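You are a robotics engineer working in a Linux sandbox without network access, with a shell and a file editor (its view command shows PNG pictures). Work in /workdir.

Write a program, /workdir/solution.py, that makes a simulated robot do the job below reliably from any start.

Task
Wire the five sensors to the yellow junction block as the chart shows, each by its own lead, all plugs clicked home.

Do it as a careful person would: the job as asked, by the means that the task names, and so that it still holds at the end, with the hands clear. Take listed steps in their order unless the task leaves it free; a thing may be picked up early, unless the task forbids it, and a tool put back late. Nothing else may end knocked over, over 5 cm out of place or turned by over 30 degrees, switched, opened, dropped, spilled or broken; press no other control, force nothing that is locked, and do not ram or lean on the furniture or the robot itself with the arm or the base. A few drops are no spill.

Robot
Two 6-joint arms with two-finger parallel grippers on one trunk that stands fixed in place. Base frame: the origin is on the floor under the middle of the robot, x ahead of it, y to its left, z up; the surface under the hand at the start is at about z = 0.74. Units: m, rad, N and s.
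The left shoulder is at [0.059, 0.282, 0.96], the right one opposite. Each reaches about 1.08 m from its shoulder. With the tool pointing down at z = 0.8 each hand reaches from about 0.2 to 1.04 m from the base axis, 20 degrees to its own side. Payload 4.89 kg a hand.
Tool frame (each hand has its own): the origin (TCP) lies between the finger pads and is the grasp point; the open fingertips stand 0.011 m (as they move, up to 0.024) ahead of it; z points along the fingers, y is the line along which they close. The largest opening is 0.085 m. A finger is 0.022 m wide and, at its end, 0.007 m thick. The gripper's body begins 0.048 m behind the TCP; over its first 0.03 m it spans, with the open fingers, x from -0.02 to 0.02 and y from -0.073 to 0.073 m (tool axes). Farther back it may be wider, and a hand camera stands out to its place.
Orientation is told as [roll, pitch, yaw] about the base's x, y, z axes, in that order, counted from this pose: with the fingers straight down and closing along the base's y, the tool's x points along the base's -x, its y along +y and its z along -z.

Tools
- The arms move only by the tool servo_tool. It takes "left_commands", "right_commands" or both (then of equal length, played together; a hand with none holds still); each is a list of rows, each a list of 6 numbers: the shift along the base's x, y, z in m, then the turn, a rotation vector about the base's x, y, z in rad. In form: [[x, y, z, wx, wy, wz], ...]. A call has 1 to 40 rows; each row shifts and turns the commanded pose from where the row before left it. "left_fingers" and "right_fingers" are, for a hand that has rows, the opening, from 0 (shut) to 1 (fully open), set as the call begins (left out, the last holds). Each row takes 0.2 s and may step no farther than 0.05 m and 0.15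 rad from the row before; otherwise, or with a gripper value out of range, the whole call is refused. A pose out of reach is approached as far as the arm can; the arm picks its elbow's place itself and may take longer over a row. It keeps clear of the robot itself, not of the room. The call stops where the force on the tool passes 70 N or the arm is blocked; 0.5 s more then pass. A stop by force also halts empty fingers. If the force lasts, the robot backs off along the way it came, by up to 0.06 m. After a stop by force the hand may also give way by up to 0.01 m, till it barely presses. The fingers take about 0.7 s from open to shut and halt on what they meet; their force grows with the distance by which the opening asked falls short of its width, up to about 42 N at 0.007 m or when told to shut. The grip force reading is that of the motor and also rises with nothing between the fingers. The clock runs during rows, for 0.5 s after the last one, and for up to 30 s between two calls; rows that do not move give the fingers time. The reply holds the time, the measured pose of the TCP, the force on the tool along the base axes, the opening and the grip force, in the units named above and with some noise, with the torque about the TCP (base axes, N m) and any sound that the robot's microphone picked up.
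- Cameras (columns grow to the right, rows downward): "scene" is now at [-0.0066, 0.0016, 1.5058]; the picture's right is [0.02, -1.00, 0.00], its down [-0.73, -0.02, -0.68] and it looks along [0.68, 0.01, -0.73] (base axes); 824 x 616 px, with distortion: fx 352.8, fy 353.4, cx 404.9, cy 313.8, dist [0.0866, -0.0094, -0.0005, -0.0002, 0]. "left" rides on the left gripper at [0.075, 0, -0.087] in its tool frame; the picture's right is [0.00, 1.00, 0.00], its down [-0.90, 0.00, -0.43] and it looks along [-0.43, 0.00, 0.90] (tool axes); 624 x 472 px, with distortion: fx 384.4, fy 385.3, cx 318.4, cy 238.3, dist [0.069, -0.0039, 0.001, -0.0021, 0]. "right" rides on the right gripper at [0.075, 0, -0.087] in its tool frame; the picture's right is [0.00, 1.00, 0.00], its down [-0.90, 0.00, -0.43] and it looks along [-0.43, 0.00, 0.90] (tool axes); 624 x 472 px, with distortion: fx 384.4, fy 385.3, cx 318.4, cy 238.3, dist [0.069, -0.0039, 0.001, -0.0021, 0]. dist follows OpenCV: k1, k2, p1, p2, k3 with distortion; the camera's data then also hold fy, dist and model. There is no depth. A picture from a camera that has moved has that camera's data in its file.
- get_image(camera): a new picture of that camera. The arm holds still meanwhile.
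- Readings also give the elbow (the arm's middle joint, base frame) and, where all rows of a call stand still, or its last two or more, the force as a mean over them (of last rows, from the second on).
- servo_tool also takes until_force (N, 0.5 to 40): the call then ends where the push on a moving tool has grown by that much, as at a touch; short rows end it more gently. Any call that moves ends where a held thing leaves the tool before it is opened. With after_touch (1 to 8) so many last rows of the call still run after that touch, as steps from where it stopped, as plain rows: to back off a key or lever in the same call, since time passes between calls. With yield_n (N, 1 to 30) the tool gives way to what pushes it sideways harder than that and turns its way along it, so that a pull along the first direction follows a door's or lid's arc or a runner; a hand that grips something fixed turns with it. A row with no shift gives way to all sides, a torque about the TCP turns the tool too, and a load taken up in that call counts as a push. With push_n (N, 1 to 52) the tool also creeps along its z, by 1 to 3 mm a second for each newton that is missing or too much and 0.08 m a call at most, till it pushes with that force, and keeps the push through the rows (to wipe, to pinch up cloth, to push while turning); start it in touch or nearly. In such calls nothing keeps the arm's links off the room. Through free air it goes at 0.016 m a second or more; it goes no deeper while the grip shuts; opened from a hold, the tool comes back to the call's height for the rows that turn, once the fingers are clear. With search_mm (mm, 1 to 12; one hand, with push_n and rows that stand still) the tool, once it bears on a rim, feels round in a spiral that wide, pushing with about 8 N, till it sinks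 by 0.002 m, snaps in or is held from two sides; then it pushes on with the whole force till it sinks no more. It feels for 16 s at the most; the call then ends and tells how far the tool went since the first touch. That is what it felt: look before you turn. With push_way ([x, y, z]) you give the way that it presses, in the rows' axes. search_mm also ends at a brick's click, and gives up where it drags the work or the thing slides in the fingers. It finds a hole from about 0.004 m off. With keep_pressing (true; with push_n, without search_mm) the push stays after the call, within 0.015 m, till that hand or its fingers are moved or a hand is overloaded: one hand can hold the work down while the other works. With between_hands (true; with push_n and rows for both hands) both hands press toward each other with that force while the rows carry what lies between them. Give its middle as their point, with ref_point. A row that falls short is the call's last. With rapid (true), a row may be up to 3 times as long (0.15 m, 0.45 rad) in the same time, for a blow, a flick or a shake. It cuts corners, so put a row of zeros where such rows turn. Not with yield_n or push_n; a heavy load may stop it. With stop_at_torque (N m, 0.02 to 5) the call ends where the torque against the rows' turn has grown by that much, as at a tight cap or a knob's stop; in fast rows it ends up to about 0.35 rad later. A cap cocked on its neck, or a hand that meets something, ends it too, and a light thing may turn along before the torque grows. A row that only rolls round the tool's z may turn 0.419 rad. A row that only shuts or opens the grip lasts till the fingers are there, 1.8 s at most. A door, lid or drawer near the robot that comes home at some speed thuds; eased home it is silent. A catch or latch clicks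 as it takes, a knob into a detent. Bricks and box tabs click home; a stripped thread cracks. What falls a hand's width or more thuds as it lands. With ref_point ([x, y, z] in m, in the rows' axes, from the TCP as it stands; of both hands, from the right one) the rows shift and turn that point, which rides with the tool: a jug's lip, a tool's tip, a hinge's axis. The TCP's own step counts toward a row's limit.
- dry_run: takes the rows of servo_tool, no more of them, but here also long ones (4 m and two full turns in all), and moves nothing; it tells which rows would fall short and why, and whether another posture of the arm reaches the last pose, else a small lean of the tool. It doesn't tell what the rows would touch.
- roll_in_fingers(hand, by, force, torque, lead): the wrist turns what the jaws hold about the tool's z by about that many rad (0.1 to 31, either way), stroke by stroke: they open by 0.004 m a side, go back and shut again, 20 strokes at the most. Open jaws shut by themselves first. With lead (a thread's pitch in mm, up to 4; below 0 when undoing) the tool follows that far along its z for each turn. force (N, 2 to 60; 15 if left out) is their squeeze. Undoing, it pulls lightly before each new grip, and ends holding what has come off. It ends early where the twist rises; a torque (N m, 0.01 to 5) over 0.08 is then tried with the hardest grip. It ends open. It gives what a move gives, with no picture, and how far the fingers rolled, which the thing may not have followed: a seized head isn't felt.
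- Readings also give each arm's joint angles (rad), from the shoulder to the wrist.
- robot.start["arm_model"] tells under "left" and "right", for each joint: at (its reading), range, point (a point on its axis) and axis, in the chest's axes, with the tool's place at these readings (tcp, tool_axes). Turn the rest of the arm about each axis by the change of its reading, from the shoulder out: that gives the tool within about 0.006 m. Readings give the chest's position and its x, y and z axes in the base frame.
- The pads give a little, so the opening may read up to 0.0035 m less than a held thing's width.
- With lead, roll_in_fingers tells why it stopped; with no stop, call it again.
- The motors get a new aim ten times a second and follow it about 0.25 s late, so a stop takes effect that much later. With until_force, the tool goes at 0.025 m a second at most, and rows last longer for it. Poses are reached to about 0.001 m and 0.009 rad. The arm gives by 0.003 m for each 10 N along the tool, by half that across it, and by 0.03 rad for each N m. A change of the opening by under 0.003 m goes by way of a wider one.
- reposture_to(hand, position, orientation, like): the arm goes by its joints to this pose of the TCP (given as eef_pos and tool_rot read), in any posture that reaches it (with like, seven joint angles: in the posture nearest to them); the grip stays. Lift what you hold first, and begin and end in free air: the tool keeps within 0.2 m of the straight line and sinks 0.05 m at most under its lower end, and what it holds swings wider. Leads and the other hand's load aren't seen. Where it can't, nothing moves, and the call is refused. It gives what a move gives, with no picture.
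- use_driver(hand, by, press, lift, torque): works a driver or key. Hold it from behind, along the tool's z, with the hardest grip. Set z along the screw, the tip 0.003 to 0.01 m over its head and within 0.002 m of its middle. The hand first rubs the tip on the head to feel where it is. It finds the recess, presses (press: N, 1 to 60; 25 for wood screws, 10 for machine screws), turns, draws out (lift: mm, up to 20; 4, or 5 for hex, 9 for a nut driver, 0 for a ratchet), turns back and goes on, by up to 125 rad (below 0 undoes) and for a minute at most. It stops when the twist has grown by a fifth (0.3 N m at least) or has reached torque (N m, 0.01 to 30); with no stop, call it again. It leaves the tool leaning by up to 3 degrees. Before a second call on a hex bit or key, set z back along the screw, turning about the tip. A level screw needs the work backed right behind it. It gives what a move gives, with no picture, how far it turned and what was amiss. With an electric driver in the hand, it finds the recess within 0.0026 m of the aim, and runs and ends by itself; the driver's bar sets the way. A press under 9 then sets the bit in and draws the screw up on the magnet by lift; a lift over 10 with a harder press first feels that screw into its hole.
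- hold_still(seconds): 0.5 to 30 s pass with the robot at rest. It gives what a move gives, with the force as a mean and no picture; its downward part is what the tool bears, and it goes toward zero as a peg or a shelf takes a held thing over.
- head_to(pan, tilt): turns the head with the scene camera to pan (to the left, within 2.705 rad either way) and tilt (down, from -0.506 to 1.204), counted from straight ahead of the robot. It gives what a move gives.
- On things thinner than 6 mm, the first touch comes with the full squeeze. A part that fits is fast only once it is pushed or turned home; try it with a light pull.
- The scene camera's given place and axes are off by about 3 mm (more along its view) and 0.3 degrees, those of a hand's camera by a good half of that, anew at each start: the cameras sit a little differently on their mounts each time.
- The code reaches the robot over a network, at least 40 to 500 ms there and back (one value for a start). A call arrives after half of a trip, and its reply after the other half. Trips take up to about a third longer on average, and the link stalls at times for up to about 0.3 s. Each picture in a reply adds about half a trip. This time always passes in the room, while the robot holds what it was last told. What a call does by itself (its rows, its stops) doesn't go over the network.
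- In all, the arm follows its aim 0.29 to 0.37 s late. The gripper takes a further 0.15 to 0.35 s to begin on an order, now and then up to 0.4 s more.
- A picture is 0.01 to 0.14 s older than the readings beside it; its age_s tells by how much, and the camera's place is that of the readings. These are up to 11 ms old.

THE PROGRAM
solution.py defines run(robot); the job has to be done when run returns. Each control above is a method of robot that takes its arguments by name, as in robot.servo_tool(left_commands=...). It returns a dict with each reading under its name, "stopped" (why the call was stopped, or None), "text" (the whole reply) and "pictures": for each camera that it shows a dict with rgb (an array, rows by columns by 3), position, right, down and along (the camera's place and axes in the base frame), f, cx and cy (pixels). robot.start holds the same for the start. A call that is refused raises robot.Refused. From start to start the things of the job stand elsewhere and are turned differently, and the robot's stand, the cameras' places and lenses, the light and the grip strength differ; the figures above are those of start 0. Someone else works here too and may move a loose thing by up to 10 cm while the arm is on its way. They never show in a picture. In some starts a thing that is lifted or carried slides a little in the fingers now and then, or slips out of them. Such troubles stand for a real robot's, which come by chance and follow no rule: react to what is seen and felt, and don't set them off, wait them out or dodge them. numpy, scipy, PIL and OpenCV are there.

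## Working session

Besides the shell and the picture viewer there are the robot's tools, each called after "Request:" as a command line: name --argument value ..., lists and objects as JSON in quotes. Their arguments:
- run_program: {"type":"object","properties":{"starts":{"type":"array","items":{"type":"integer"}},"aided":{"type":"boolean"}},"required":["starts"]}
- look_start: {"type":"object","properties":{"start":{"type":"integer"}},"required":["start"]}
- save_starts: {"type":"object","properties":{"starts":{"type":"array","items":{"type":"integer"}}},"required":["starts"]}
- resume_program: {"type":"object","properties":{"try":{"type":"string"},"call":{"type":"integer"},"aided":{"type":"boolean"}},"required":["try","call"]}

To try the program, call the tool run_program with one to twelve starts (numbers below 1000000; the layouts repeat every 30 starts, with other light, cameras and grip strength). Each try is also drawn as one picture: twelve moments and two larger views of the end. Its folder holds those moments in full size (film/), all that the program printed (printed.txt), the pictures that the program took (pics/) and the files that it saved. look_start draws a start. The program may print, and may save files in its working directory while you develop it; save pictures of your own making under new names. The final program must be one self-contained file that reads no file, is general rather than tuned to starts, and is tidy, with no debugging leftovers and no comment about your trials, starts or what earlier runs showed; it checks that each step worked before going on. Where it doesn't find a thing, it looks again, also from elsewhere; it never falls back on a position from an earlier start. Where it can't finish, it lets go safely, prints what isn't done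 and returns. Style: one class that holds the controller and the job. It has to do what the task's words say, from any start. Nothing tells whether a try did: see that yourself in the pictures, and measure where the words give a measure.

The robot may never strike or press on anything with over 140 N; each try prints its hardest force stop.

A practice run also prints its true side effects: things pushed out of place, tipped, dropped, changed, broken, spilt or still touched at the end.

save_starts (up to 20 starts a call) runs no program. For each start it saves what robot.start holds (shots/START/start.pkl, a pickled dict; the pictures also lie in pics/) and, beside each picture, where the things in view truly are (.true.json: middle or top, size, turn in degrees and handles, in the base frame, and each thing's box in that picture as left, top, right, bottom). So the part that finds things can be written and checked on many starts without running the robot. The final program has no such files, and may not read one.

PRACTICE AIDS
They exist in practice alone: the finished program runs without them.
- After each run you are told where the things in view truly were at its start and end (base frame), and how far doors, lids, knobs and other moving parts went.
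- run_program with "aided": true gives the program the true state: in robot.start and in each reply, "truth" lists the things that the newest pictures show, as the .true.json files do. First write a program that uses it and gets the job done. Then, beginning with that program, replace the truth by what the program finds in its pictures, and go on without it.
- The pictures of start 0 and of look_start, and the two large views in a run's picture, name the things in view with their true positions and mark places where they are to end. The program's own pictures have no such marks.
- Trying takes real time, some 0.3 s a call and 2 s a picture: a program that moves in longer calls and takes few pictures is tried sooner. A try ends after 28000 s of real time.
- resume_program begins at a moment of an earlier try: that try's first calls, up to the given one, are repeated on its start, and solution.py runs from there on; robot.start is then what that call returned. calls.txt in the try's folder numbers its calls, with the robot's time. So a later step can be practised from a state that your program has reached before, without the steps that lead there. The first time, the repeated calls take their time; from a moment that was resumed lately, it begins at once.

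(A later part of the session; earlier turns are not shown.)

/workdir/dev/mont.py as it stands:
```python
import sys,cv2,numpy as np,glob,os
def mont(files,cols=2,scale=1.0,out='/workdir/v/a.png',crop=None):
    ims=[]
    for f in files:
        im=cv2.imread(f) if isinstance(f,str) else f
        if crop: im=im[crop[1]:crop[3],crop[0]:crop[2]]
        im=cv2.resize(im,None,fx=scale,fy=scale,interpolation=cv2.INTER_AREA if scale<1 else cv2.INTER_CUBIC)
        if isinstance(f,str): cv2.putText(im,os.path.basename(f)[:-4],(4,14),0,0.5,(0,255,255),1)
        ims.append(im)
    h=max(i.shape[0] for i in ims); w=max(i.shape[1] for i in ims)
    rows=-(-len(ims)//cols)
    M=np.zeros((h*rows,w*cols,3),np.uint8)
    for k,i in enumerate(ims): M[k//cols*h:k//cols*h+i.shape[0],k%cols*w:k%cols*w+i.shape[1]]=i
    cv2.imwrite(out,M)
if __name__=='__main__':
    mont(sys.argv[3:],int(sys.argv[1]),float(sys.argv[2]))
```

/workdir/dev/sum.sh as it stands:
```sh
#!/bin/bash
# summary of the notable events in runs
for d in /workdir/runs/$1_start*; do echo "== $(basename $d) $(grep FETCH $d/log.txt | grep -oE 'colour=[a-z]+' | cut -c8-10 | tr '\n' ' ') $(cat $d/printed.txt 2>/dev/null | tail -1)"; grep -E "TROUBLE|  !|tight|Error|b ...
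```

Request:
run_program --starts '[1,9,12,14,15,16,19,20,21,22,25,26]' --aided true

```text
start 1: the program ran to its end; ended at 917 s after 356 calls; force stops 0; side effects: none; picture: runs/027_start1/film.png
truly, at the start (base frame, m): green lead middle [0.549, 0.324, 0.743]; green plug middle [0.518, 0.199, 0.747], turned 176.0 degrees; green plug middle [0.566, 0.197, 0.747], turned -3.0 degrees; orange lead middle [0.731, -0.381, 0.745]; orange plug middle [0.677, -0.267, 0.747], turned 32.0 degrees; orange plug middle [0.719, -0.262, 0.748], turned -162.0 degrees; black lead middle [0.834, 0.327, 0.743]; black plug middle [0.773, 0.214, 0.747], turned 162.0 degrees; black plug middle [0.818, 0.199, 0.747], turned -18.0 degrees; blue lead middle [0.604, -0.33, 0.743]; blue plug middle [0.531, -0.219, 0.747], turned 26.0 degrees; blue plug middle [0.578, -0.209, 0.747], turned -158.0 degrees; red lead middle [0.617, 0.364, 0.743]; red plug middle [0.604, 0.236, 0.747], turned -175.0 degrees; red plug middle [0.652, 0.24, 0.747], turned 5.0 degrees; wiring chart middle [0.937, -0.09, 0.873], turned -97.0 degrees
truly, at the end (base frame, m): green lead middle [0.733, -0.01, 0.841]; green plug middle [0.616, -0.056, 0.789], turned 5.0 degrees; green plug middle [0.75, 0.113, 0.819], turned 90.0 degrees; orange lead middle [0.669, 0.013, 0.848]; orange plug middle [0.617, 0.112, 0.789], turned -151.0 degrees; orange plug middle [0.75, 0.055, 0.819], turned -140.0 degrees; black lead middle [0.685, -0.052, 0.808]; black plug middle [0.75, -0.001, 0.819], turned 95.0 degrees; black plug middle [0.616, -0.112, 0.789], turned 77.0 degrees; blue lead middle [0.734, 0.046, 0.833]; blue plug middle [0.75, -0.056, 0.819], turned 87.0 degrees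; blue plug middle [0.616, 0.056, 0.789], turned -103.0 degrees; red lead middle [0.732, -0.014, 0.818]; red plug middle [0.75, -0.112, 0.819], turned 85.0 degrees; red plug middle [0.617, 0.0, 0.789], turned 145.0 degrees
plugged 10 t 916.4

start 9: the program ran to its end; ended at 889 s after 349 calls; force stops 0; side effects: none; picture: runs/027_start9/film.png
truly, at the start (base frame, m): green lead middle [0.646, 0.39, 0.743]; green plug middle [0.604, 0.269, 0.747], turned 171.0 degrees; green plug middle [0.652, 0.262, 0.747], turned -8.0 degrees; orange lead middle [0.799, -0.334, 0.743]; orange plug middle [0.789, -0.206, 0.747], turned -6.0 degrees; orange plug middle [0.837, -0.211, 0.747], turned -6.0 degrees; black lead middle [0.776, 0.432, 0.745]; black plug middle [0.826, 0.313, 0.748], turned 21.0 degrees; black plug middle [0.862, 0.339, 0.747], turned 33.0 degrees; blue lead middle [0.634, -0.294, 0.743]; blue plug middle [0.675, -0.172, 0.747], turned -29.0 degrees; blue plug middle [0.717, -0.196, 0.747], turned 150.0 degrees; red lead middle [0.759, 0.373, 0.743]; red plug middle [0.727, 0.248, 0.747], turned 0.0 degrees; red plug middle [0.776, 0.246, 0.747], turned -3.0 degrees
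truly, at the end (base frame, m): green lead middle [0.799, 0.064, 0.822]; green plug middle [0.85, 0.161, 0.819], turned 94.0 degrees; green plug middle [0.716, -0.006, 0.789], turned -7.0 degrees; orange lead middle [0.779, 0.091, 0.806]; orange plug middle [0.717, 0.162, 0.789], turned 33.0 degrees; orange plug middle [0.85, 0.106, 0.819], turned 88.0 degrees; black lead middle [0.806, -0.029, 0.808]; black plug middle [0.716, -0.062, 0.789], turned 78.0 degrees; black plug middle [0.85, 0.049, 0.819], turned 102.0 degrees; blue lead middle [0.789, 0.046, 0.809]; blue plug middle [0.85, -0.006, 0.819], turned 89.0 degrees; blue plug middle [0.716, 0.106, 0.789], turned 132.0 degrees; red lead middle [0.828, 0.048, 0.847]; red plug middle [0.85, -0.062, 0.819], turned 108.0 degrees; red plug middle [0.717, 0.05, 0.789], turned 180.0 degrees
plugged 10 t 888.9

start 12: the program ran to its end; ended at 882 s after 354 calls; force stops 0; side effects: none; picture: runs/027_start12/film.png
truly, at the start (base frame, m): green lead middle [0.633, 0.325, 0.743]; green plug middle [0.608, 0.198, 0.747], turned 179.0 degrees; green plug middle [0.656, 0.198, 0.747], turned 0.0 degrees; orange lead middle [0.726, -0.293, 0.743]; orange plug middle [0.765, -0.171, 0.747], turned -28.0 degrees; orange plug middle [0.807, -0.194, 0.747], turned -28.0 degrees; black lead middle [0.864, 0.405, 0.744]; black plug middle [0.844, 0.279, 0.747], turned -177.0 degrees; black plug middle [0.885, 0.278, 0.747], turned 179.0 degrees; blue lead middle [0.627, -0.294, 0.743]; blue plug middle [0.621, -0.166, 0.747], turned -8.0 degrees; blue plug middle [0.669, -0.173, 0.747], turned 171.0 degrees; red lead middle [0.825, 0.423, 0.744]; red plug middle [0.741, 0.336, 0.747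], turned 157.0 degrees; red plug middle [0.778, 0.295, 0.747], turned -31.0 degrees
truly, at the end (base frame, m): green lead middle [0.796, 0.073, 0.807]; green plug middle [0.85, 0.162, 0.819], turned 93.0 degrees; green plug middle [0.716, -0.006, 0.789], turned 1.0 degrees; orange lead middle [0.779, 0.068, 0.849]; orange plug middle [0.85, 0.106, 0.819], turned 52.0 degrees; orange plug middle [0.717, 0.162, 0.789], turned 33.0 degrees; black lead middle [0.75, 0.039, 0.833]; black plug middle [0.717, -0.062, 0.789], turned 166.0 degrees; black plug middle [0.85, 0.05, 0.819], turned 82.0 degrees; blue lead middle [0.82, 0.083, 0.837]; blue plug middle [0.717, 0.106, 0.789], turned 101.0 degrees; blue plug middle [0.85, -0.006, 0.819], turned 88.0 degrees; red lead middle [0.755, -0.054, 0.86]; red plug middle [0.716, 0.05, 0.789], turned -8.0 degrees; red plug middle [0.85, -0.062, 0.819], turned 160.0 degrees
plugged 10 t 881.9

start 14: the program ran to its end; ended at 930 s after 361 calls; force stops 0; side effects: none; picture: runs/027_start14/film.png
truly, at the start (base frame, m): green lead middle [0.487, 0.313, 0.743]; green plug middle [0.433, 0.196, 0.747], turned 165.0 degrees; green plug middle [0.48, 0.184, 0.747], turned -14.0 degrees; orange lead middle [0.716, -0.382, 0.743]; orange plug middle [0.669, -0.263, 0.747], turned 11.0 degrees; orange plug middle [0.716, -0.253, 0.747], turned 11.0 degrees; black lead middle [0.689, 0.41, 0.743]; black plug middle [0.647, 0.289, 0.747], turned -8.0 degrees; black plug middle [0.694, 0.282, 0.747], turned -8.0 degrees; blue lead middle [0.51, -0.276, 0.743]; blue plug middle [0.448, -0.163, 0.747], turned 18.0 degrees; blue plug middle [0.494, -0.148, 0.747], turned -162.0 degrees; red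 lead middle [0.613, 0.314, 0.743]; red plug middle [0.626, 0.211, 0.747], turned 167.0 degrees; red plug middle [0.673, 0.201, 0.747], turned -12.0 degrees; wiring chart middle [0.905, 0.044, 0.873], turned -82.0 degrees
truly, at the end (base frame, m): green lead middle [0.669, -0.012, 0.842]; green plug middle [0.567, -0.056, 0.789], turned -15.0 degrees; green plug middle [0.7, 0.112, 0.819], turned 107.0 degrees; orange lead middle [0.629, 0.039, 0.806]; orange plug middle [0.566, 0.112, 0.789], turned 30.0 degrees; orange plug middle [0.7, 0.055, 0.819], turned 107.0 degrees; black lead middle [0.653, -0.066, 0.809]; black plug middle [0.566, -0.112, 0.789], turned 101.0 degrees; black plug middle [0.7, 0.0, 0.819], turned 94.0 degrees; blue lead middle [0.682, 0.045, 0.836]; blue plug middle [0.7, -0.056, 0.819], turned 102.0 degrees; blue plug middle [0.566, 0.056, 0.789], turned -129.0 degrees; red lead middle [0.682, 0.0, 0.842]; red plug middle [0.7, -0.112, 0.819], turned 126.0 degrees; red plug middle [0.567, 0.0, 0.789], turned 176.0 degrees
plugged 10 t 930.1

start 15: the program ran to its end; ended at 954 s after 361 calls; force stops 0; side effects: none; picture: runs/027_start15/film.png
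truly, at the start (base frame, m): green lead middle [0.661, 0.258, 0.743]; green plug middle [0.579, 0.159, 0.747], turned 150.0 degrees; green plug middle [0.621, 0.136, 0.747], turned -29.0 degrees; orange lead middle [0.899, -0.387, 0.743]; orange plug middle [0.885, -0.259, 0.747], turned -4.0 degrees; orange plug middle [0.932, -0.263, 0.747], turned -4.0 degrees; black lead middle [0.825, 0.256, 0.744]; black plug middle [0.801, 0.13, 0.747], turned 177.0 degrees; black plug middle [0.844, 0.131, 0.747], turned 179.0 degrees; blue lead middle [0.603, -0.295, 0.743]; blue plug middle [0.595, -0.167, 0.747], turned -7.0 degrees; blue plug middle [0.642, -0.173, 0.747], turned 173.0 degrees; red lead middle [0.791, 0.282, 0.744]; red plug middle [0.709, 0.184, 0.747], turned 152.0 degrees; red plug middle [0.735, 0.169, 0.747], turned -37.0 degrees
truly, at the end (base frame, m): green lead middle [0.814, -0.049, 0.842]; green plug middle [0.85, 0.062, 0.819], turned 98.0 degrees; green plug middle [0.716, -0.106, 0.789], turned -31.0 degrees; orange lead middle [0.784, -0.005, 0.805]; orange plug middle [0.716, 0.062, 0.789], turned 48.0 degrees; orange plug middle [0.85, 0.006, 0.819], turned 102.0 degrees; black lead middle [0.786, -0.102, 0.809]; black plug middle [0.85, -0.05, 0.819], turned 85.0 degrees; black plug middle [0.716, -0.162, 0.789], turned 47.0 degrees; blue lead middle [0.807, -0.015, 0.834]; blue plug middle [0.85, -0.106, 0.819], turned 91.0 degrees; blue plug middle [0.716, 0.006, 0.789], turned -165.0 degrees; red lead middle [0.757, 0.366, 0.745]; red plug middle [0.631, 0.39, 0.75], turned 179.0 degrees; red plug middle [0.637, 0.366, 0.747], turned 99.0 degrees
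plugged 8 t 954.0

start 16: the program ran to its end; ended at 908 s after 369 calls; force stops 0; side effects: none; picture: runs/027_start16/film.png
truly, at the start (base frame, m): green lead middle [0.545, 0.279, 0.743]; green plug middle [0.485, 0.177, 0.747], turned -33.0 degrees; green plug middle [0.524, 0.149, 0.747], turned -34.0 degrees; orange lead middle [0.774, -0.304, 0.743]; orange plug middle [0.758, -0.177, 0.747], turned -4.0 degrees; orange plug middle [0.806, -0.18, 0.747], turned -3.0 degrees; black lead middle [0.761, 0.403, 0.743]; black plug middle [0.731, 0.278, 0.747], turned 177.0 degrees; black plug middle [0.779, 0.276, 0.747], turned -2.0 degrees; blue lead middle [0.583, -0.288, 0.743]; blue plug middle [0.515, -0.179, 0.747], turned 22.0 degrees; blue plug middle [0.559, -0.161, 0.747], turned -159.0 degrees; red lead middle [0.638, 0.39, 0.743]; red plug middle [0.572, 0.279, 0.747], turned 160.0 degrees; red plug middle [0.618, 0.263, 0.747], turned -19.0 degrees
truly, at the end (base frame, m): green lead middle [0.697, 0.07, 0.814]; green plug middle [0.75, 0.162, 0.819], turned 93.0 degrees; green plug middle [0.616, -0.006, 0.789], turned -10.0 degrees; orange lead middle [0.683, 0.065, 0.842]; orange plug middle [0.75, 0.106, 0.819], turned 106.0 degrees; orange plug middle [0.615, 0.162, 0.789], turned 2.0 degrees; black lead middle [0.697, -0.019, 0.81]; black plug middle [0.75, 0.05, 0.819], turned 91.0 degrees; black plug middle [0.616, -0.062, 0.789], turned 22.0 degrees; blue lead middle [0.718, 0.086, 0.819]; blue plug middle [0.75, -0.006, 0.819], turned 86.0 degrees; blue plug middle [0.616, 0.106, 0.789], turned -166.0 degrees; red lead middle [0.704, 0.042, 0.83]; red plug middle [0.616, 0.05, 0.789], turned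 173.0 degrees; red plug middle [0.75, -0.062, 0.819], turned 42.0 degrees
plugged 10 t 907.5

start 19: the program ran to its end; ended at 999 s after 368 calls; force stops 0; side effects: none; picture: runs/027_start19/film.png
truly, at the start (base frame, m): green lead middle [0.396, 0.223, 0.741]; green plug middle [0.446, 0.104, 0.747], turned -146.0 degrees; green plug middle [0.485, 0.131, 0.747], turned -146.0 degrees; orange lead middle [0.604, -0.412, 0.743]; orange plug middle [0.582, -0.285, 0.747], turned -1.0 degrees; orange plug middle [0.63, -0.286, 0.747], turned -1.0 degrees; black lead middle [0.72, 0.374, 0.743]; black plug middle [0.683, 0.25, 0.747], turned 174.0 degrees; black plug middle [0.731, 0.246, 0.747], turned -5.0 degrees; blue lead middle [0.433, -0.319, 0.743]; blue plug middle [0.435, -0.19, 0.747], turned -12.0 degrees; blue plug middle [0.482, -0.2, 0.747], turned 168.0 degrees; red lead middle [0.604, 0.347, 0.743]; red plug middle [0.595, 0.219, 0.747], turned -174.0 degrees; red plug middle [0.642, 0.225, 0.747], turned 7.0 degrees
truly, at the end (base frame, m): green lead middle [0.663, 0.0, 0.847]; green plug middle [0.7, 0.112, 0.819], turned 111.0 degrees; green plug middle [0.566, -0.056, 0.789], turned -76.0 degrees; orange lead middle [0.64, 0.022, 0.827]; orange plug middle [0.7, 0.056, 0.819], turned 87.0 degrees; orange plug middle [0.566, 0.112, 0.789], turned 33.0 degrees; black lead middle [0.651, -0.08, 0.809]; black plug middle [0.7, 0.0, 0.819], turned 93.0 degrees; black plug middle [0.566, -0.112, 0.789], turned -1.0 degrees; blue lead middle [0.684, 0.046, 0.833]; blue plug middle [0.566, 0.056, 0.789], turned 171.0 degrees; blue plug middle [0.7, -0.056, 0.819], turned 86.0 degrees; red lead middle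 [0.655, -0.007, 0.822]; red plug middle [0.566, 0.0, 0.789], turned 177.0 degrees; red plug middle [0.7, -0.112, 0.819], turned 28.0 degrees
plugged 10 t 999.1

start 20: the program ran to its end; ended at 942 s after 380 calls; force stops 0; side effects: none; picture: runs/027_start20/film.png
truly, at the start (base frame, m): green lead middle [0.606, 0.325, 0.743]; green plug middle [0.579, 0.199, 0.747], turned 178.0 degrees; green plug middle [0.627, 0.198, 0.747], turned -1.0 degrees; orange lead middle [0.85, -0.386, 0.743]; orange plug middle [0.782, -0.276, 0.747], turned 21.0 degrees; orange plug middle [0.827, -0.259, 0.747], turned 21.0 degrees; black lead middle [0.918, 0.351, 0.743]; black plug middle [0.867, 0.233, 0.747], turned 167.0 degrees; black plug middle [0.914, 0.223, 0.747], turned -12.0 degrees; blue lead middle [0.601, -0.301, 0.743]; blue plug middle [0.635, -0.177, 0.747], turned -26.0 degrees; blue plug middle [0.678, -0.198, 0.747], turned 154.0 degrees; red lead middle [0.756, 0.364, 0.743]; red plug middle [0.686, 0.256, 0.747], turned 158.0 degrees; red plug middle [0.731, 0.238, 0.747], turned -22.0 degrees
truly, at the end (base frame, m): green lead middle [0.814, 0.003, 0.831]; green plug middle [0.716, -0.056, 0.789], turned 75.0 degrees; green plug middle [0.85, 0.112, 0.819], turned 94.0 degrees; orange lead middle [0.787, 0.04, 0.804]; orange plug middle [0.716, 0.112, 0.789], turned 34.0 degrees; orange plug middle [0.85, 0.056, 0.819], turned 120.0 degrees; black lead middle [0.807, -0.067, 0.808]; black plug middle [0.85, -0.001, 0.819], turned 94.0 degrees; black plug middle [0.716, -0.112, 0.789], turned 21.0 degrees; blue lead middle [0.796, 0.011, 0.808]; blue plug middle [0.716, 0.056, 0.789], turned 91.0 degrees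; blue plug middle [0.85, -0.056, 0.819], turned 85.0 degrees; red lead middle [0.794, -0.028, 0.813]; red plug middle [0.716, 0.0, 0.789], turned 179.0 degrees; red plug middle [0.85, -0.112, 0.819], turned 114.0 degrees
plugged 10 t 941.7

start 21: the program ran to its end; ended at 1169 s after 416 calls; force stops 0; side effects: blue lead a is still touched; blue lead b is still touched; picture: runs/027_start21/film.png
truly, at the start (base frame, m): green lead middle [0.527, 0.347, 0.743]; green plug middle [0.572, 0.227, 0.747], turned -149.0 degrees; green plug middle [0.613, 0.252, 0.747], turned 32.0 degrees; orange lead middle [0.854, -0.301, 0.743]; orange plug middle [0.791, -0.189, 0.747], turned 19.0 degrees; orange plug middle [0.836, -0.174, 0.747], turned 19.0 degrees; black lead middle [0.827, 0.439, 0.743]; black plug middle [0.786, 0.318, 0.747], turned 172.0 degrees; black plug middle [0.834, 0.311, 0.747], turned -8.0 degrees; blue lead middle [0.72, -0.322, 0.743]; blue plug middle [0.647, -0.216, 0.747], turned 24.0 degrees; blue plug middle [0.691, -0.197, 0.747], turned -156.0 degrees; red lead middle [0.659, 0.384, 0.743]; red plug middle [0.69, 0.259, 0.747], turned -156.0 degrees; red plug middle [0.734, 0.279, 0.747], turned 25.0 degrees
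truly, at the end (base frame, m): green lead middle [0.786, 0.044, 0.835]; green plug middle [0.666, -0.006, 0.789], turned 48.0 degrees; orange lead middle [0.854, -0.301, 0.743]; orange plug middle [0.791, -0.189, 0.747], turned 19.0 degrees; orange plug middle [0.836, -0.174, 0.747], turned 19.0 degrees; black lead middle [0.732, 0.034, 0.816]; black plug middle [0.8, 0.05, 0.819], turned 109.0 degrees; black plug middle [0.666, -0.062, 0.789], turned -118.0 degrees; blue lead middle [0.668, 0.018, 0.911]; blue plug middle [0.8, -0.009, 0.852], turned -80.0 degrees; blue plug middle [0.601, 0.094, 0.953], turned 125.0 degrees; red lead middle [0.659, 0.384, 0.743]; red plug middle [0.69, 0.259, 0.747], turned -156.0 degrees; red plug middle [0.734, 0.279, 0.747], turned 25.0 degrees; wiring chart middle [0.982, 0.188, 0.873], turned -86.0 degrees
plugged 4 t 1168.9

start 22: the program ran to its end; ended at 900 s after 346 calls; force stops 0; side effects: none; picture: runs/027_start22/film.png
truly, at the start (base frame, m): green lead middle [0.646, 0.388, 0.744]; green plug middle [0.617, 0.263, 0.747], turned 177.0 degrees; green plug middle [0.664, 0.261, 0.747], turned 179.0 degrees; orange lead middle [0.834, -0.266, 0.743]; orange plug middle [0.781, -0.149, 0.747], turned 14.0 degrees; orange plug middle [0.827, -0.137, 0.747], turned 14.0 degrees; black lead middle [0.836, 0.39, 0.743]; black plug middle [0.881, 0.269, 0.747], turned -150.0 degrees; black plug middle [0.922, 0.294, 0.747], turned 31.0 degrees; blue lead middle [0.632, -0.199, 0.743]; blue plug middle [0.636, -0.07, 0.747], turned -13.0 degrees; blue plug middle [0.683, -0.081, 0.747], turned 167.0 degrees; red lead middle [0.667, 0.294, 0.743]; red plug middle [0.64, 0.168, 0.747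], turned 178.0 degrees; red plug middle [0.688, 0.167, 0.747], turned -1.0 degrees
truly, at the end (base frame, m): green lead middle [0.858, 0.05, 0.835]; green plug middle [0.9, 0.161, 0.819], turned 81.0 degrees; green plug middle [0.766, -0.006, 0.789], turned -71.0 degrees; orange lead middle [0.814, 0.108, 0.827]; orange plug middle [0.767, 0.163, 0.789], turned 46.0 degrees; orange plug middle [0.9, 0.106, 0.819], turned 50.0 degrees; black lead middle [0.856, -0.03, 0.808]; black plug middle [0.766, -0.062, 0.79], turned 81.0 degrees; black plug middle [0.9, 0.05, 0.819], turned 95.0 degrees; blue lead middle [0.84, 0.049, 0.808]; blue plug middle [0.9, -0.006, 0.819], turned 87.0 degrees; blue plug middle [0.766, 0.106, 0.789], turned 131.0 degrees; red lead middle [0.849, 0.036, 0.824]; red plug middle [0.767, 0.05, 0.789], turned 174.0 degrees; red plug middle [0.9, -0.062, 0.819], turned 75.0 degrees
plugged 10 t 900.1

start 25: the program ran to its end; ended at 1051 s after 382 calls; force stops 0; side effects: none; picture: runs/027_start25/film.png
truly, at the start (base frame, m): green lead middle [0.664, 0.302, 0.743]; green plug middle [0.616, 0.183, 0.747], turned 168.0 degrees; green plug middle [0.663, 0.174, 0.747], turned -11.0 degrees; orange lead middle [0.804, -0.34, 0.745]; orange plug middle [0.792, -0.213, 0.748], turned -170.0 degrees; orange plug middle [0.84, -0.216, 0.747], turned 174.0 degrees; black lead middle [1.016, 0.367, 0.743]; black plug middle [0.933, 0.268, 0.747], turned 150.0 degrees; black plug middle [0.975, 0.245, 0.747], turned -29.0 degrees; blue lead middle [0.75, -0.284, 0.743]; blue plug middle [0.661, -0.19, 0.747], turned 34.0 degrees; blue plug middle [0.702, -0.165, 0.747], turned -146.0 degrees; red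 lead middle [0.764, 0.386, 0.743]; red plug middle [0.723, 0.264, 0.747], turned 172.0 degrees; red plug middle [0.771, 0.258, 0.747], turned -7.0 degrees
truly, at the end (base frame, m): green lead middle [0.846, 0.072, 0.806]; green plug middle [0.9, 0.162, 0.819], turned 82.0 degrees; green plug middle [0.766, -0.006, 0.789], turned 4.0 degrees; orange lead middle [0.823, 0.069, 0.841]; orange plug middle [0.9, 0.106, 0.819], turned 11.0 degrees; orange plug middle [0.767, 0.163, 0.789], turned 19.0 degrees; black lead middle [0.882, -0.048, 0.824]; black plug middle [0.766, -0.062, 0.789], turned 65.0 degrees; black plug middle [0.9, 0.05, 0.819], turned 88.0 degrees; blue lead middle [0.865, 0.093, 0.845]; blue plug middle [0.9, -0.006, 0.819], turned 76.0 degrees; blue plug middle [0.766, 0.106, 0.789], turned -139.0 degrees; red lead middle [0.853, 0.022, 0.801]; red plug middle [0.767, 0.05, 0.789], turned 146.0 degrees; red plug middle [0.9, -0.062, 0.819], turned 68.0 degrees
plugged 10 t 1051.2

start 26: the program ran to its end; ended at 1090 s after 369 calls; force stops 0; side effects: none; picture: runs/027_start26/film.png
truly, at the start (base frame, m): green lead middle [0.726, 0.322, 0.743]; green plug middle [0.663, 0.21, 0.747], turned 161.0 degrees; green plug middle [0.709, 0.195, 0.747], turned -18.0 degrees; orange lead middle [0.785, -0.397, 0.743]; orange plug middle [0.805, -0.27, 0.747], turned -20.0 degrees; orange plug middle [0.851, -0.287, 0.747], turned -20.0 degrees; black lead middle [0.937, 0.32, 0.743]; black plug middle [0.886, 0.202, 0.747], turned 167.0 degrees; black plug middle [0.933, 0.191, 0.747], turned -13.0 degrees; blue lead middle [0.649, -0.428, 0.743]; blue plug middle [0.674, -0.302, 0.747], turned -22.0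 degrees; blue plug middle [0.719, -0.32, 0.747], turned 158.0 degrees; red lead middle [0.857, 0.313, 0.743]; red plug middle [0.791, 0.203, 0.747], turned 159.0 degrees; red plug middle [0.836, 0.186, 0.747], turned -20.0 degrees
truly, at the end (base frame, m): green lead middle [0.863, -0.048, 0.845]; green plug middle [0.9, 0.062, 0.819], turned 108.0 degrees; green plug middle [0.766, -0.106, 0.789], turned -71.0 degrees; orange lead middle [0.837, -0.026, 0.825]; orange plug middle [0.9, 0.007, 0.819], turned 55.0 degrees; orange plug middle [0.765, 0.062, 0.789], turned 49.0 degrees; black lead middle [0.847, -0.122, 0.808]; black plug middle [0.9, -0.05, 0.819], turned 90.0 degrees; black plug middle [0.766, -0.162, 0.789], turned 20.0 degrees; blue lead middle [0.851, -0.026, 0.811]; blue plug middle [0.765, 0.007, 0.789], turned 125.0 degrees; blue plug middle [0.9, -0.106, 0.819], turned 76.0 degrees; red lead middle [0.88, -0.055, 0.864]; red plug middle [0.899, -0.162, 0.819], turned 56.0 degrees; red plug middle [0.766, -0.05, 0.789], turned 163.0 degrees
plugged 10 t 1089.7
```

```bash
cd /workdir; bash dev/sum.sh 027 150 16
```

```text
== 027_start1 red bla ora blu gre  plugged 10 t 916.4
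 807.9 c314 push False 0.0123 [-4.7 0.2 21.8] [-0.0004 0.0022]
 814.3 c318 TROUBLE the green plug did not click home
== 027_start12 gre bla ora blu red  plugged 10 t 881.9
== 027_start14 bla ora blu red gre gre  plugged 10 t 930.1
 747.8 c293 ! stopped in row 6 (left hand): the held thing left the tool; the commanded pose is now the []
 750.4 c293 TROUBLE the green plug has slipped out of the left hand
== 027_start15 bla ora blu gre red red red red red red red red  plugged 8 t 954.0
 737.8 c286 TROUBLE the red plug is not where it was
 756.0 c291 TROUBLE the red plug is not where it was
 820.1 c314 ! ['left hand out of reach, approached as far as the arm can: row 7 (row 7: joint 3 at its end (1 is at the shoulder); short by 0.003 m an
 824.9 c314 TROUBLE the red plug was not gripped well
 824.9 c315 ! ['left hand out of reach, approached as far as the arm can: row 1 (row 1: joint 3 at its end (1 is at the shoulder); short by 0.013 m an
 836.0 c319 TROUBLE the red plug is not where it was
 836.0 c320 ! ['left hand out of reach, approached as far as the arm can: row 5 (row 5: joint 3 at its end (1 is at the shoulder); short by 0.008 m an
 869.6 c331 ! ['left hand out of reach, approached as far as the arm can: row 7 (row 7: joint 3 at its end (1 is at the shoulder); short by 0.007 m an
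 874.3 c331 TROUBLE the red plug was not gripped well
 874.3 c332 ! ['left hand out of reach, approached as far as the arm can: row 1 (row 1: joint 3 at its end (1 is at the shoulder); short by 0.015 m an
 907.8 c344 TROUBLE the red plug was not gripped well
 907.8 c345 ! ['left hand out of reach, approached as far as the arm can: row 1 (row 1: joint 3 at its end (1 is at the shoulder); short by 0.017 m an
 943.3 c357 TROUBLE the red plug was not gripped well
 943.3 c358 ! ['left hand out of reach, approached as far as the arm can: row 1 (row 1: joint 3 at its end (1 is at the shoulder); short by 0.016 m an
== 027_start16 bla blu ora gre red  plugged 10 t 907.5
 459.4 c182 push False 0.0074 [-0.3 -0.7 3. ] [0.0004 0.001 ]
 465.3 c186 TROUBLE the orange plug did not click home
 491.4 c197 push False 0.0117 [-0.4 -0.2 2.3] [-0.0226 -0.0045]
 495.2 c199 TROUBLE the orange plug did not click home
== 027_start19 bla ora blu gre gre red  plugged 10 t 999.1
 720.9 c263 push False 0.0111 [ 0. -0.7 2. ] [ 0.0005 -0.0035]
 727.7 c267 TROUBLE the green plug did not click home
== 027_start20 bla ora blu red gre  plugged 10 t 941.7
== 027_start21 bla gre bla blu  plugged 4 t 1168.9
 91.1 c29 ! stopped in row 6 (left hand): the held thing left the tool; the commanded pose is now the []
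 94.3 c29 TROUBLE the black plug has slipped out of the left hand
 649.7 c222 push False 0.002 [0.9 0.6 1.5] [ 0.0019 -0.0044]
 652.7 c223 TROUBLE the blue plug did not click home
 677.6 c232 push False 0.0085 [ 0.8 -0.8 3.9] [ 0.0002 -0.0001]
 682.1 c234 TROUBLE the blue plug did not click home
 705.3 c242 push False 0.0087 [-0.4 -2.6 4.2] [ 0.0004 -0.0002]
 711.2 c245 TROUBLE the blue plug did not click home
 788.4 c274 push False 0.0069 [-2.1 0.7 5.1] [0.0002 0.0005]
 794.5 c277 TROUBLE the blue plug did not click home
 833.6 c288 push False 0.0113 [-3.5 0. 21.3] [ 0.0209 -0.0088]
 840.9 c292 TROUBLE the blue plug did not click home
 871.6 c304 push False 0.0087 [-4.4 -0.1 20.2] [-0.0005 0.0008]
 879.0 c308 TROUBLE the blue plug did not click home
 957.1 c337 push False 0.0081 [-3.9 0.9 2.7] [ 0.0004 -0.0006]
 964.5 c341 TROUBLE the blue plug did not click home
== 027_start22 bla ora blu gre red  plugged 10 t 900.1
== 027_start25 bla red gre bla bla bla bla ora ora blu  plugged 10 t 1051.2
 74.6 c23 TROUBLE the black plug is not where it was
 74.6 c24 ! ['left hand out of reach, approached as far as the arm can: row 7 (row 7: joint 3 at its end (1 is at the shoulder); short by 0.008 m and 
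 423.0 c156 TROUBLE the black plug is not where it was
 423.0 c157 ! ['left hand out of reach, approached as far as the arm can: row 8 (row 8: joint 3 at its end (1 is at the shoulder); short by 0.014 m an
 449.7 c161 TROUBLE the black plug is not where it was
 449.7 c162 ! ['left hand out of reach, approached as far as the arm can: row 8 (row 8: joint 3 at its end (1 is at the shoulder); short by 0.015 m an
 698.6 c249 ! stopped in row 6 (right hand): the held thing left the tool; the commanded pose is now the []
 701.4 c249 TROUBLE the orange plug has slipped out of the right hand
== 027_start26 bla ora blu gre red  plugged 10 t 1089.7
 916.1 c310 ! stopped in row 8 (right hand): the held thing left the tool; the commanded pose is now the []
 918.5 c310 TROUBLE the red plug has slipped out of the right hand
== 027_start9 bla ora blu red gre  plugged 10 t 888.9
```

```bash
cd /workdir; awk '$1>700 && $1<835' runs/027_start15/log.txt | cut -c1-330; echo; awk '$1>50 && $1<80' runs/027_start25/log.txt | cut -c1-330; awk '$1>400 && $1<480' runs/027_start25/log.txt | grep -v "  !" | cut -c1-330
```

```text
 701.9 c271   push True 0.012 [ 0.7 -0.7  0.4] [ 0.0004 -0.0005]
 714.4 c275   back None 0.19 True [-0.2  0.4 -0.1] [0.0, -0.02, 0.0]
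 732.5 c284   seen red 1 False 1773 9.6336 2
 732.5 c284 FETCH {cost=9.6336 plug={colour=red seam=[0.7008 0.2012 0.7475] way=[-0.7837  0.6212  0.    ] swell=1.7527 doubt=0.1264} hand=left slant=1.0472 opening=0.028 rank=0}
 737.8 c286 TROUBLE the red plug is not where it was
 747.2 c287   back None 0.12 False [ 0.2 -0.5 -0.2] [0.03, -0.02, 0.02]
 750.6 c289   seen red 1 False 1750 11.7451 2
 750.6 c289 FETCH {cost=11.7451 plug={colour=red seam=[0.7008 0.2014 0.7475] way=[-0.7784  0.6278  0.    ] swell=1.7419 doubt=0.1404} hand=left slant=1.0472 opening=0.028 rank=0}
 756.0 c291 TROUBLE the red plug is not where it was
 765.8 c292   back None 0.12 False [-0.2 -0.9  0. ] [0.0, 0.0, 0.01]
 769.1 c294   seen red 1 False 1770 12.427 2
 769.1 c294 FETCH {cost=12.427 colour=red hand=left place=[0.8011 0.1525 0.7635] pull=[-0.0543  0.1982 -0.    ] rank=0}
 782.5 c299   pinch 0.0041 [-0.0039  0.0015  0.0013]
 795.5 c304   seen red 2 True 1675 2.8188 2
 795.5 c304 FETCH {cost=2.8188 plug={colour=red seam=[0.6502 0.3584 0.7475] way=[-0.9588 -0.284   0.    ] swell=1.3529 doubt=0.0433} hand=left slant=0.6109 opening=0.028 rank=0}
 803.1 c306   fit red err [-12.1  20.3  -0.5] tilt 90.0 89 doubt 0.0782
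 815.2 c311   down [0.0042 0.0006 0.011 ] [-1.5  1.7  6. ] True
 817.7 c312   grip left 0.0 14.3 {colour=red seam=[-0.0096 -0.      0.0379] way=[ 0.5603 -0.      0.8283] sound=False failures=0}
 820.1 c314    !  ['left hand out of reach, approached as far as the arm can: row 7 (row 7: joint 3 at its end (1 is at the shoulder); short by 0.003 m and 0.0 rad)']
 824.9 c314   back None 0.1016 True [ 0.3 -0.1  0.9] [0.0, 0.0, -0.01]
 824.9 c314 TROUBLE the red plug was not gripped well
 824.9 c315    !  ['left hand out of reach, approached as far as the arm can: row 1 (row 1: joint 3 at its end (1 is at the shoulder); short by 0.013 m and 0.0 rad)']
 825.9 c315   back None 0.0012 True [0.  0.1 0.1] [-0.01, 0.0, 0.04]
 830.3 c317   seen red 2 True 1652 3.1498 2
 830.3 c317 FETCH {cost=3.1498 plug={colour=red seam=[0.6371 0.3838 0.7475] way=[-0.901   0.4337  0.    ] swell=1.0772 doubt=0.0955} hand=left slant=0.6109 opening=0.028 rank=0}

  55.2 c19 pairing (np.float32(4.4213896), (0, 1, 2, 3, 4)) 0.5968
  55.2 c19 pairing (np.float32(4.1929855), (3, 0, 4, 1, 2)) 0.2561
  62.8 c21   seen green 2 True 1528 3.4877 0
  62.8 c21   seen orange 0 False 0 99 1
  62.8 c21   seen black 2 True 3002 3.0824 0
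  62.8 c21   seen blue 0 False 0 99 1
  62.8 c21   seen red 2 True 1874 3.2627 0
  62.8 c21 FETCH {cost=3.0824 plug={colour=black seam=[0.9313 0.263  0.7493] way=[-0.4878 -0.8729  0.    ] swell=0.018 doubt=0.0762} hand=left slant=1.4835 opening=0.028 rank=0}
  74.6 c23 TROUBLE the black plug is not where it was
  74.6 c24    !  ['left hand out of reach, approached as far as the arm can: row 7 (row 7: joint 3 at its end (1 is at the shoulder); short by 0.008 m and 0.0 rad)']
 414.5 c154   seen orange 0 False 12 99 1
 414.5 c154   seen black 2 True 2863 5.0795 0
 414.5 c154   seen blue 0 False 0 99 1
 414.5 c154 FETCH {cost=5.0795 plug={colour=black seam=[0.9313 0.2629 0.7493] way=[-0.4907 -0.8713  0.    ] swell=0.0043 doubt=0.0751} hand=left slant=1.4835 opening=0.028 rank=0}
 423.0 c156 TROUBLE the black plug is not where it was
 434.5 c157   back None 0.1026 True [0.5 0.2 0.5] [0.05, 0.0, 0.01]
 441.2 c159   seen orange 0 False 7 99 1
 441.2 c159   seen black 2 True 2809 7.0486 0
 441.2 c159   seen blue 0 False 0 99 1
 441.2 c159 FETCH {cost=7.0486 plug={colour=black seam=[0.9311 0.2629 0.7493] way=[-0.4928 -0.8702  0.    ] swell=0.026 doubt=0.0703} hand=left slant=1.4835 opening=0.028 rank=0}
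 449.7 c161 TROUBLE the black plug is not where it was
 460.9 c162   back None 0.1061 True [0.2 0.7 0.5] [0.01, -0.03, -0.03]
 467.6 c164   seen orange 0 False 9 99 1
 467.6 c164   seen black 2 True 2762 7.1863 0
 467.6 c164   seen blue 0 False 0 99 1
 467.6 c164 FETCH {cost=7.1863 colour=black hand=left place=[0.9634 0.3196 0.7653] pull=[-0.1665  0.1307 -0.    ] rank=0}
```

```bash
cd /workdir; awk '$1>620 && $1<1000' runs/027_start21/log.txt | grep -E "held over|touch|search|push|TROU|leaning right" | cut -c1-130; cd dev; python - <<'E'
import pickle,cv2
from mont import mont
ims=[]
for run,lo,hi in (('027_start21',205,345),('027_start1',305,325),('027_start16',175,200),('027_start19',255,265)):
    H=pickle.load(open(f'/workdir/runs/{run}/held.pkl','rb'))
    for h in H:
        if h['tag']=='over' and lo<=h['call']<=hi:
            im=h['view'].rgb[:330,100:540,::-1].copy(); cv2.putText(im,f"{run[4:]} c{h['call']} {h['hand']} {h['held'].colour}",(4,18),0,0.7,(0,255,255),2); ims.append(im)
mont(ims,4,0.9)
E
```

```text
 624.0 c217   touch -0.0021 [-0.1  0.3  2.2]
 641.7 c218   searched False 0.0019 [1.5 2.2 8.3]
 649.7 c222   push False 0.002 [0.9 0.6 1.5] [ 0.0019 -0.0044]
 652.7 c223 TROUBLE the blue plug did not click home
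 652.7 c223   leaning right ('sensor', 3) 3.0 0.0125 0.1125
 658.9 c228   held over [ 0.  -0.1 -0.1] tilt 0.3 1 width 0.0147
 673.3 c231   touch 0.0072 [ 0.2 -0.2  1.9]
 677.6 c232   push False 0.0085 [ 0.8 -0.8  3.9] [ 0.0002 -0.0001]
 682.1 c234 TROUBLE the blue plug did not click home
 682.1 c234   leaning right ('sensor', 3) 3.0 0.0125 0.1125
 686.9 c238   held over [-0.3 -0.2  0. ] tilt 0.2 0 width 0.0147
 701.0 c241   touch 0.0065 [ 0.8 -0.5 -0.1]
 705.3 c242   push False 0.0087 [-0.4 -2.6  4.2] [ 0.0004 -0.0002]
 711.2 c245 TROUBLE the blue plug did not click home
 711.2 c245   leaning right ('sensor', 3) 3.0 0.0125 0.1125
 763.2 c264   leaning right ('sensor', 3) 3.0 0.0094 0.0548
 778.2 c271   held over [ 1.2 -0.3  0.4] tilt 0.2 1 width 0.0147
 784.0 c273   touch 0.005 [ 0.3  0.8 -1.4]
 788.4 c274   push False 0.0069 [-2.1  0.7  5.1] [0.0002 0.0005]
 794.5 c277 TROUBLE the blue plug did not click home
 794.5 c277   leaning right ('sensor', 3) 3.0 0.0094 0.0548
 800.7 c282   held over [ 0.9 -0.3  1.1] tilt 0.1 1 width 0.0147
 813.0 c285   touch 0.0003 [0.1 1.  1. ]
 828.8 c286   searched False 0.0113 [0.2 0.3 3.5]
 833.6 c288   push False 0.0113 [-3.5  0.  21.3] [ 0.0209 -0.0088]
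 840.9 c292 TROUBLE the blue plug did not click home
 840.9 c292   leaning right ('sensor', 3) 3.0 0.0094 0.0548
 847.2 c297   held over [0.7 0.4 0.8] tilt 0.1 1 width 0.0147
 860.2 c300   touch 0.0007 [-1.   0.3  1.5]
 865.2 c301   searched False 0.007 [-1.1 -0.9  7.7]
 871.6 c304   push False 0.0087 [-4.4 -0.1 20.2] [-0.0005  0.0008]
 879.0 c308 TROUBLE the blue plug did not click home
 879.0 c308   leaning right ('sensor', 3) 3.0 0.0094 0.0548
 931.9 c327   leaning right ('sensor', 3) 3.0 0.01 0.0541
 946.9 c334   held over [ 0.7 -0.  -0.6] tilt 0.4 0 width 0.0145
 953.0 c336   touch 0.0059 [ 0.4 -0.2  0.1]
 957.1 c337   push False 0.0081 [-3.9  0.9  2.7] [ 0.0004 -0.0006]
 964.5 c341 TROUBLE the blue plug did not click home
 964.5 c341   leaning right ('sensor', 3) 3.0 0.01 0.0541
 970.5 c346   held over [ 1.1 -0.5 -1. ] tilt 0.1 3 width 0.0145
 984.7 c349   touch 0.0062 [0.3 0.9 0.7]
 988.7 c350   push False 0.0078 [-0.3  1.9  5.5] [ 0.0002 -0.0001]
 996.1 c354 TROUBLE the blue plug did not click home
 996.1 c354   leaning right ('sensor', 3) 3.0 0.01 0.0541
```

View /workdir/v/a.png

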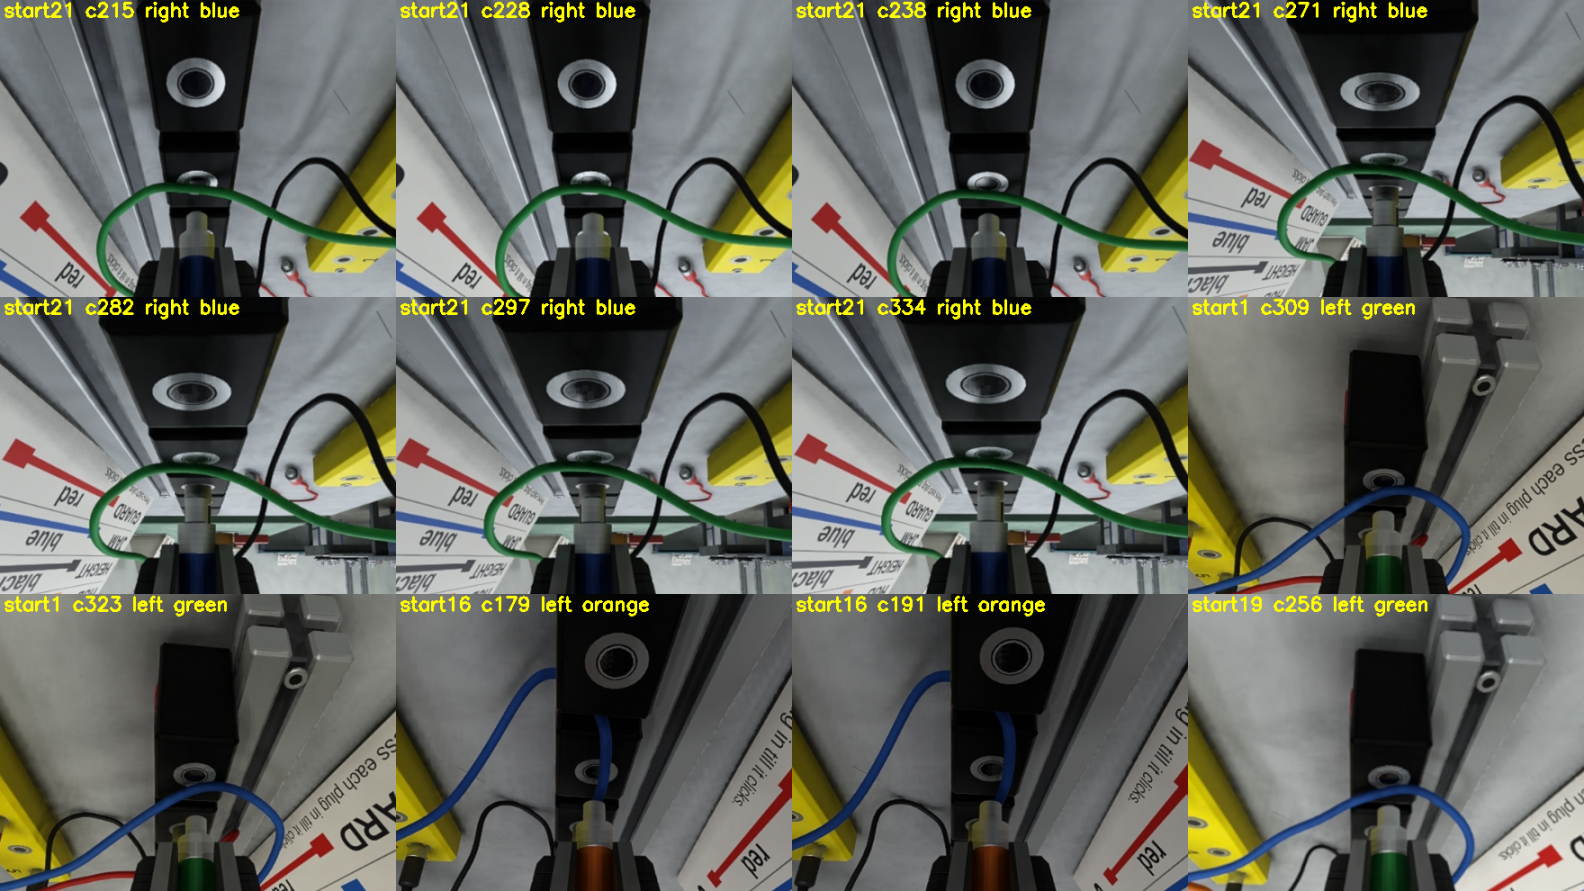

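```bash
cd /workdir/dev; cat > seats.py <<'E'
import pickle,cv2,sys
from mont import mont
ims=[]
for a in sys.argv[3:]:
    run,ks,vs=a.split(':')
    S=pickle.load(open(f'/workdir/runs/{run}/seats.pkl','rb'))
    for k in ks:
        if int(k)<len(S):
            for v in vs:
                im=cv2.rotate(S[int(k)]['views'][int(v)].rgb[...,::-1].copy(),cv2.ROTATE_180)[40:400,60:560].copy(); cv2.putText(im,f"{run[4:]} {k}",(4,18),0,0.7,(0,255,255),2); ims.append(im)
mont(ims,int(sys.argv[1]),float(sys.argv[2]))
E
python seats.py 4 0.8 027_start1:0123:1 027_start14:0124:1 027_start16:0123:1 027_start20:0124:1
```

```text
(no output)
```

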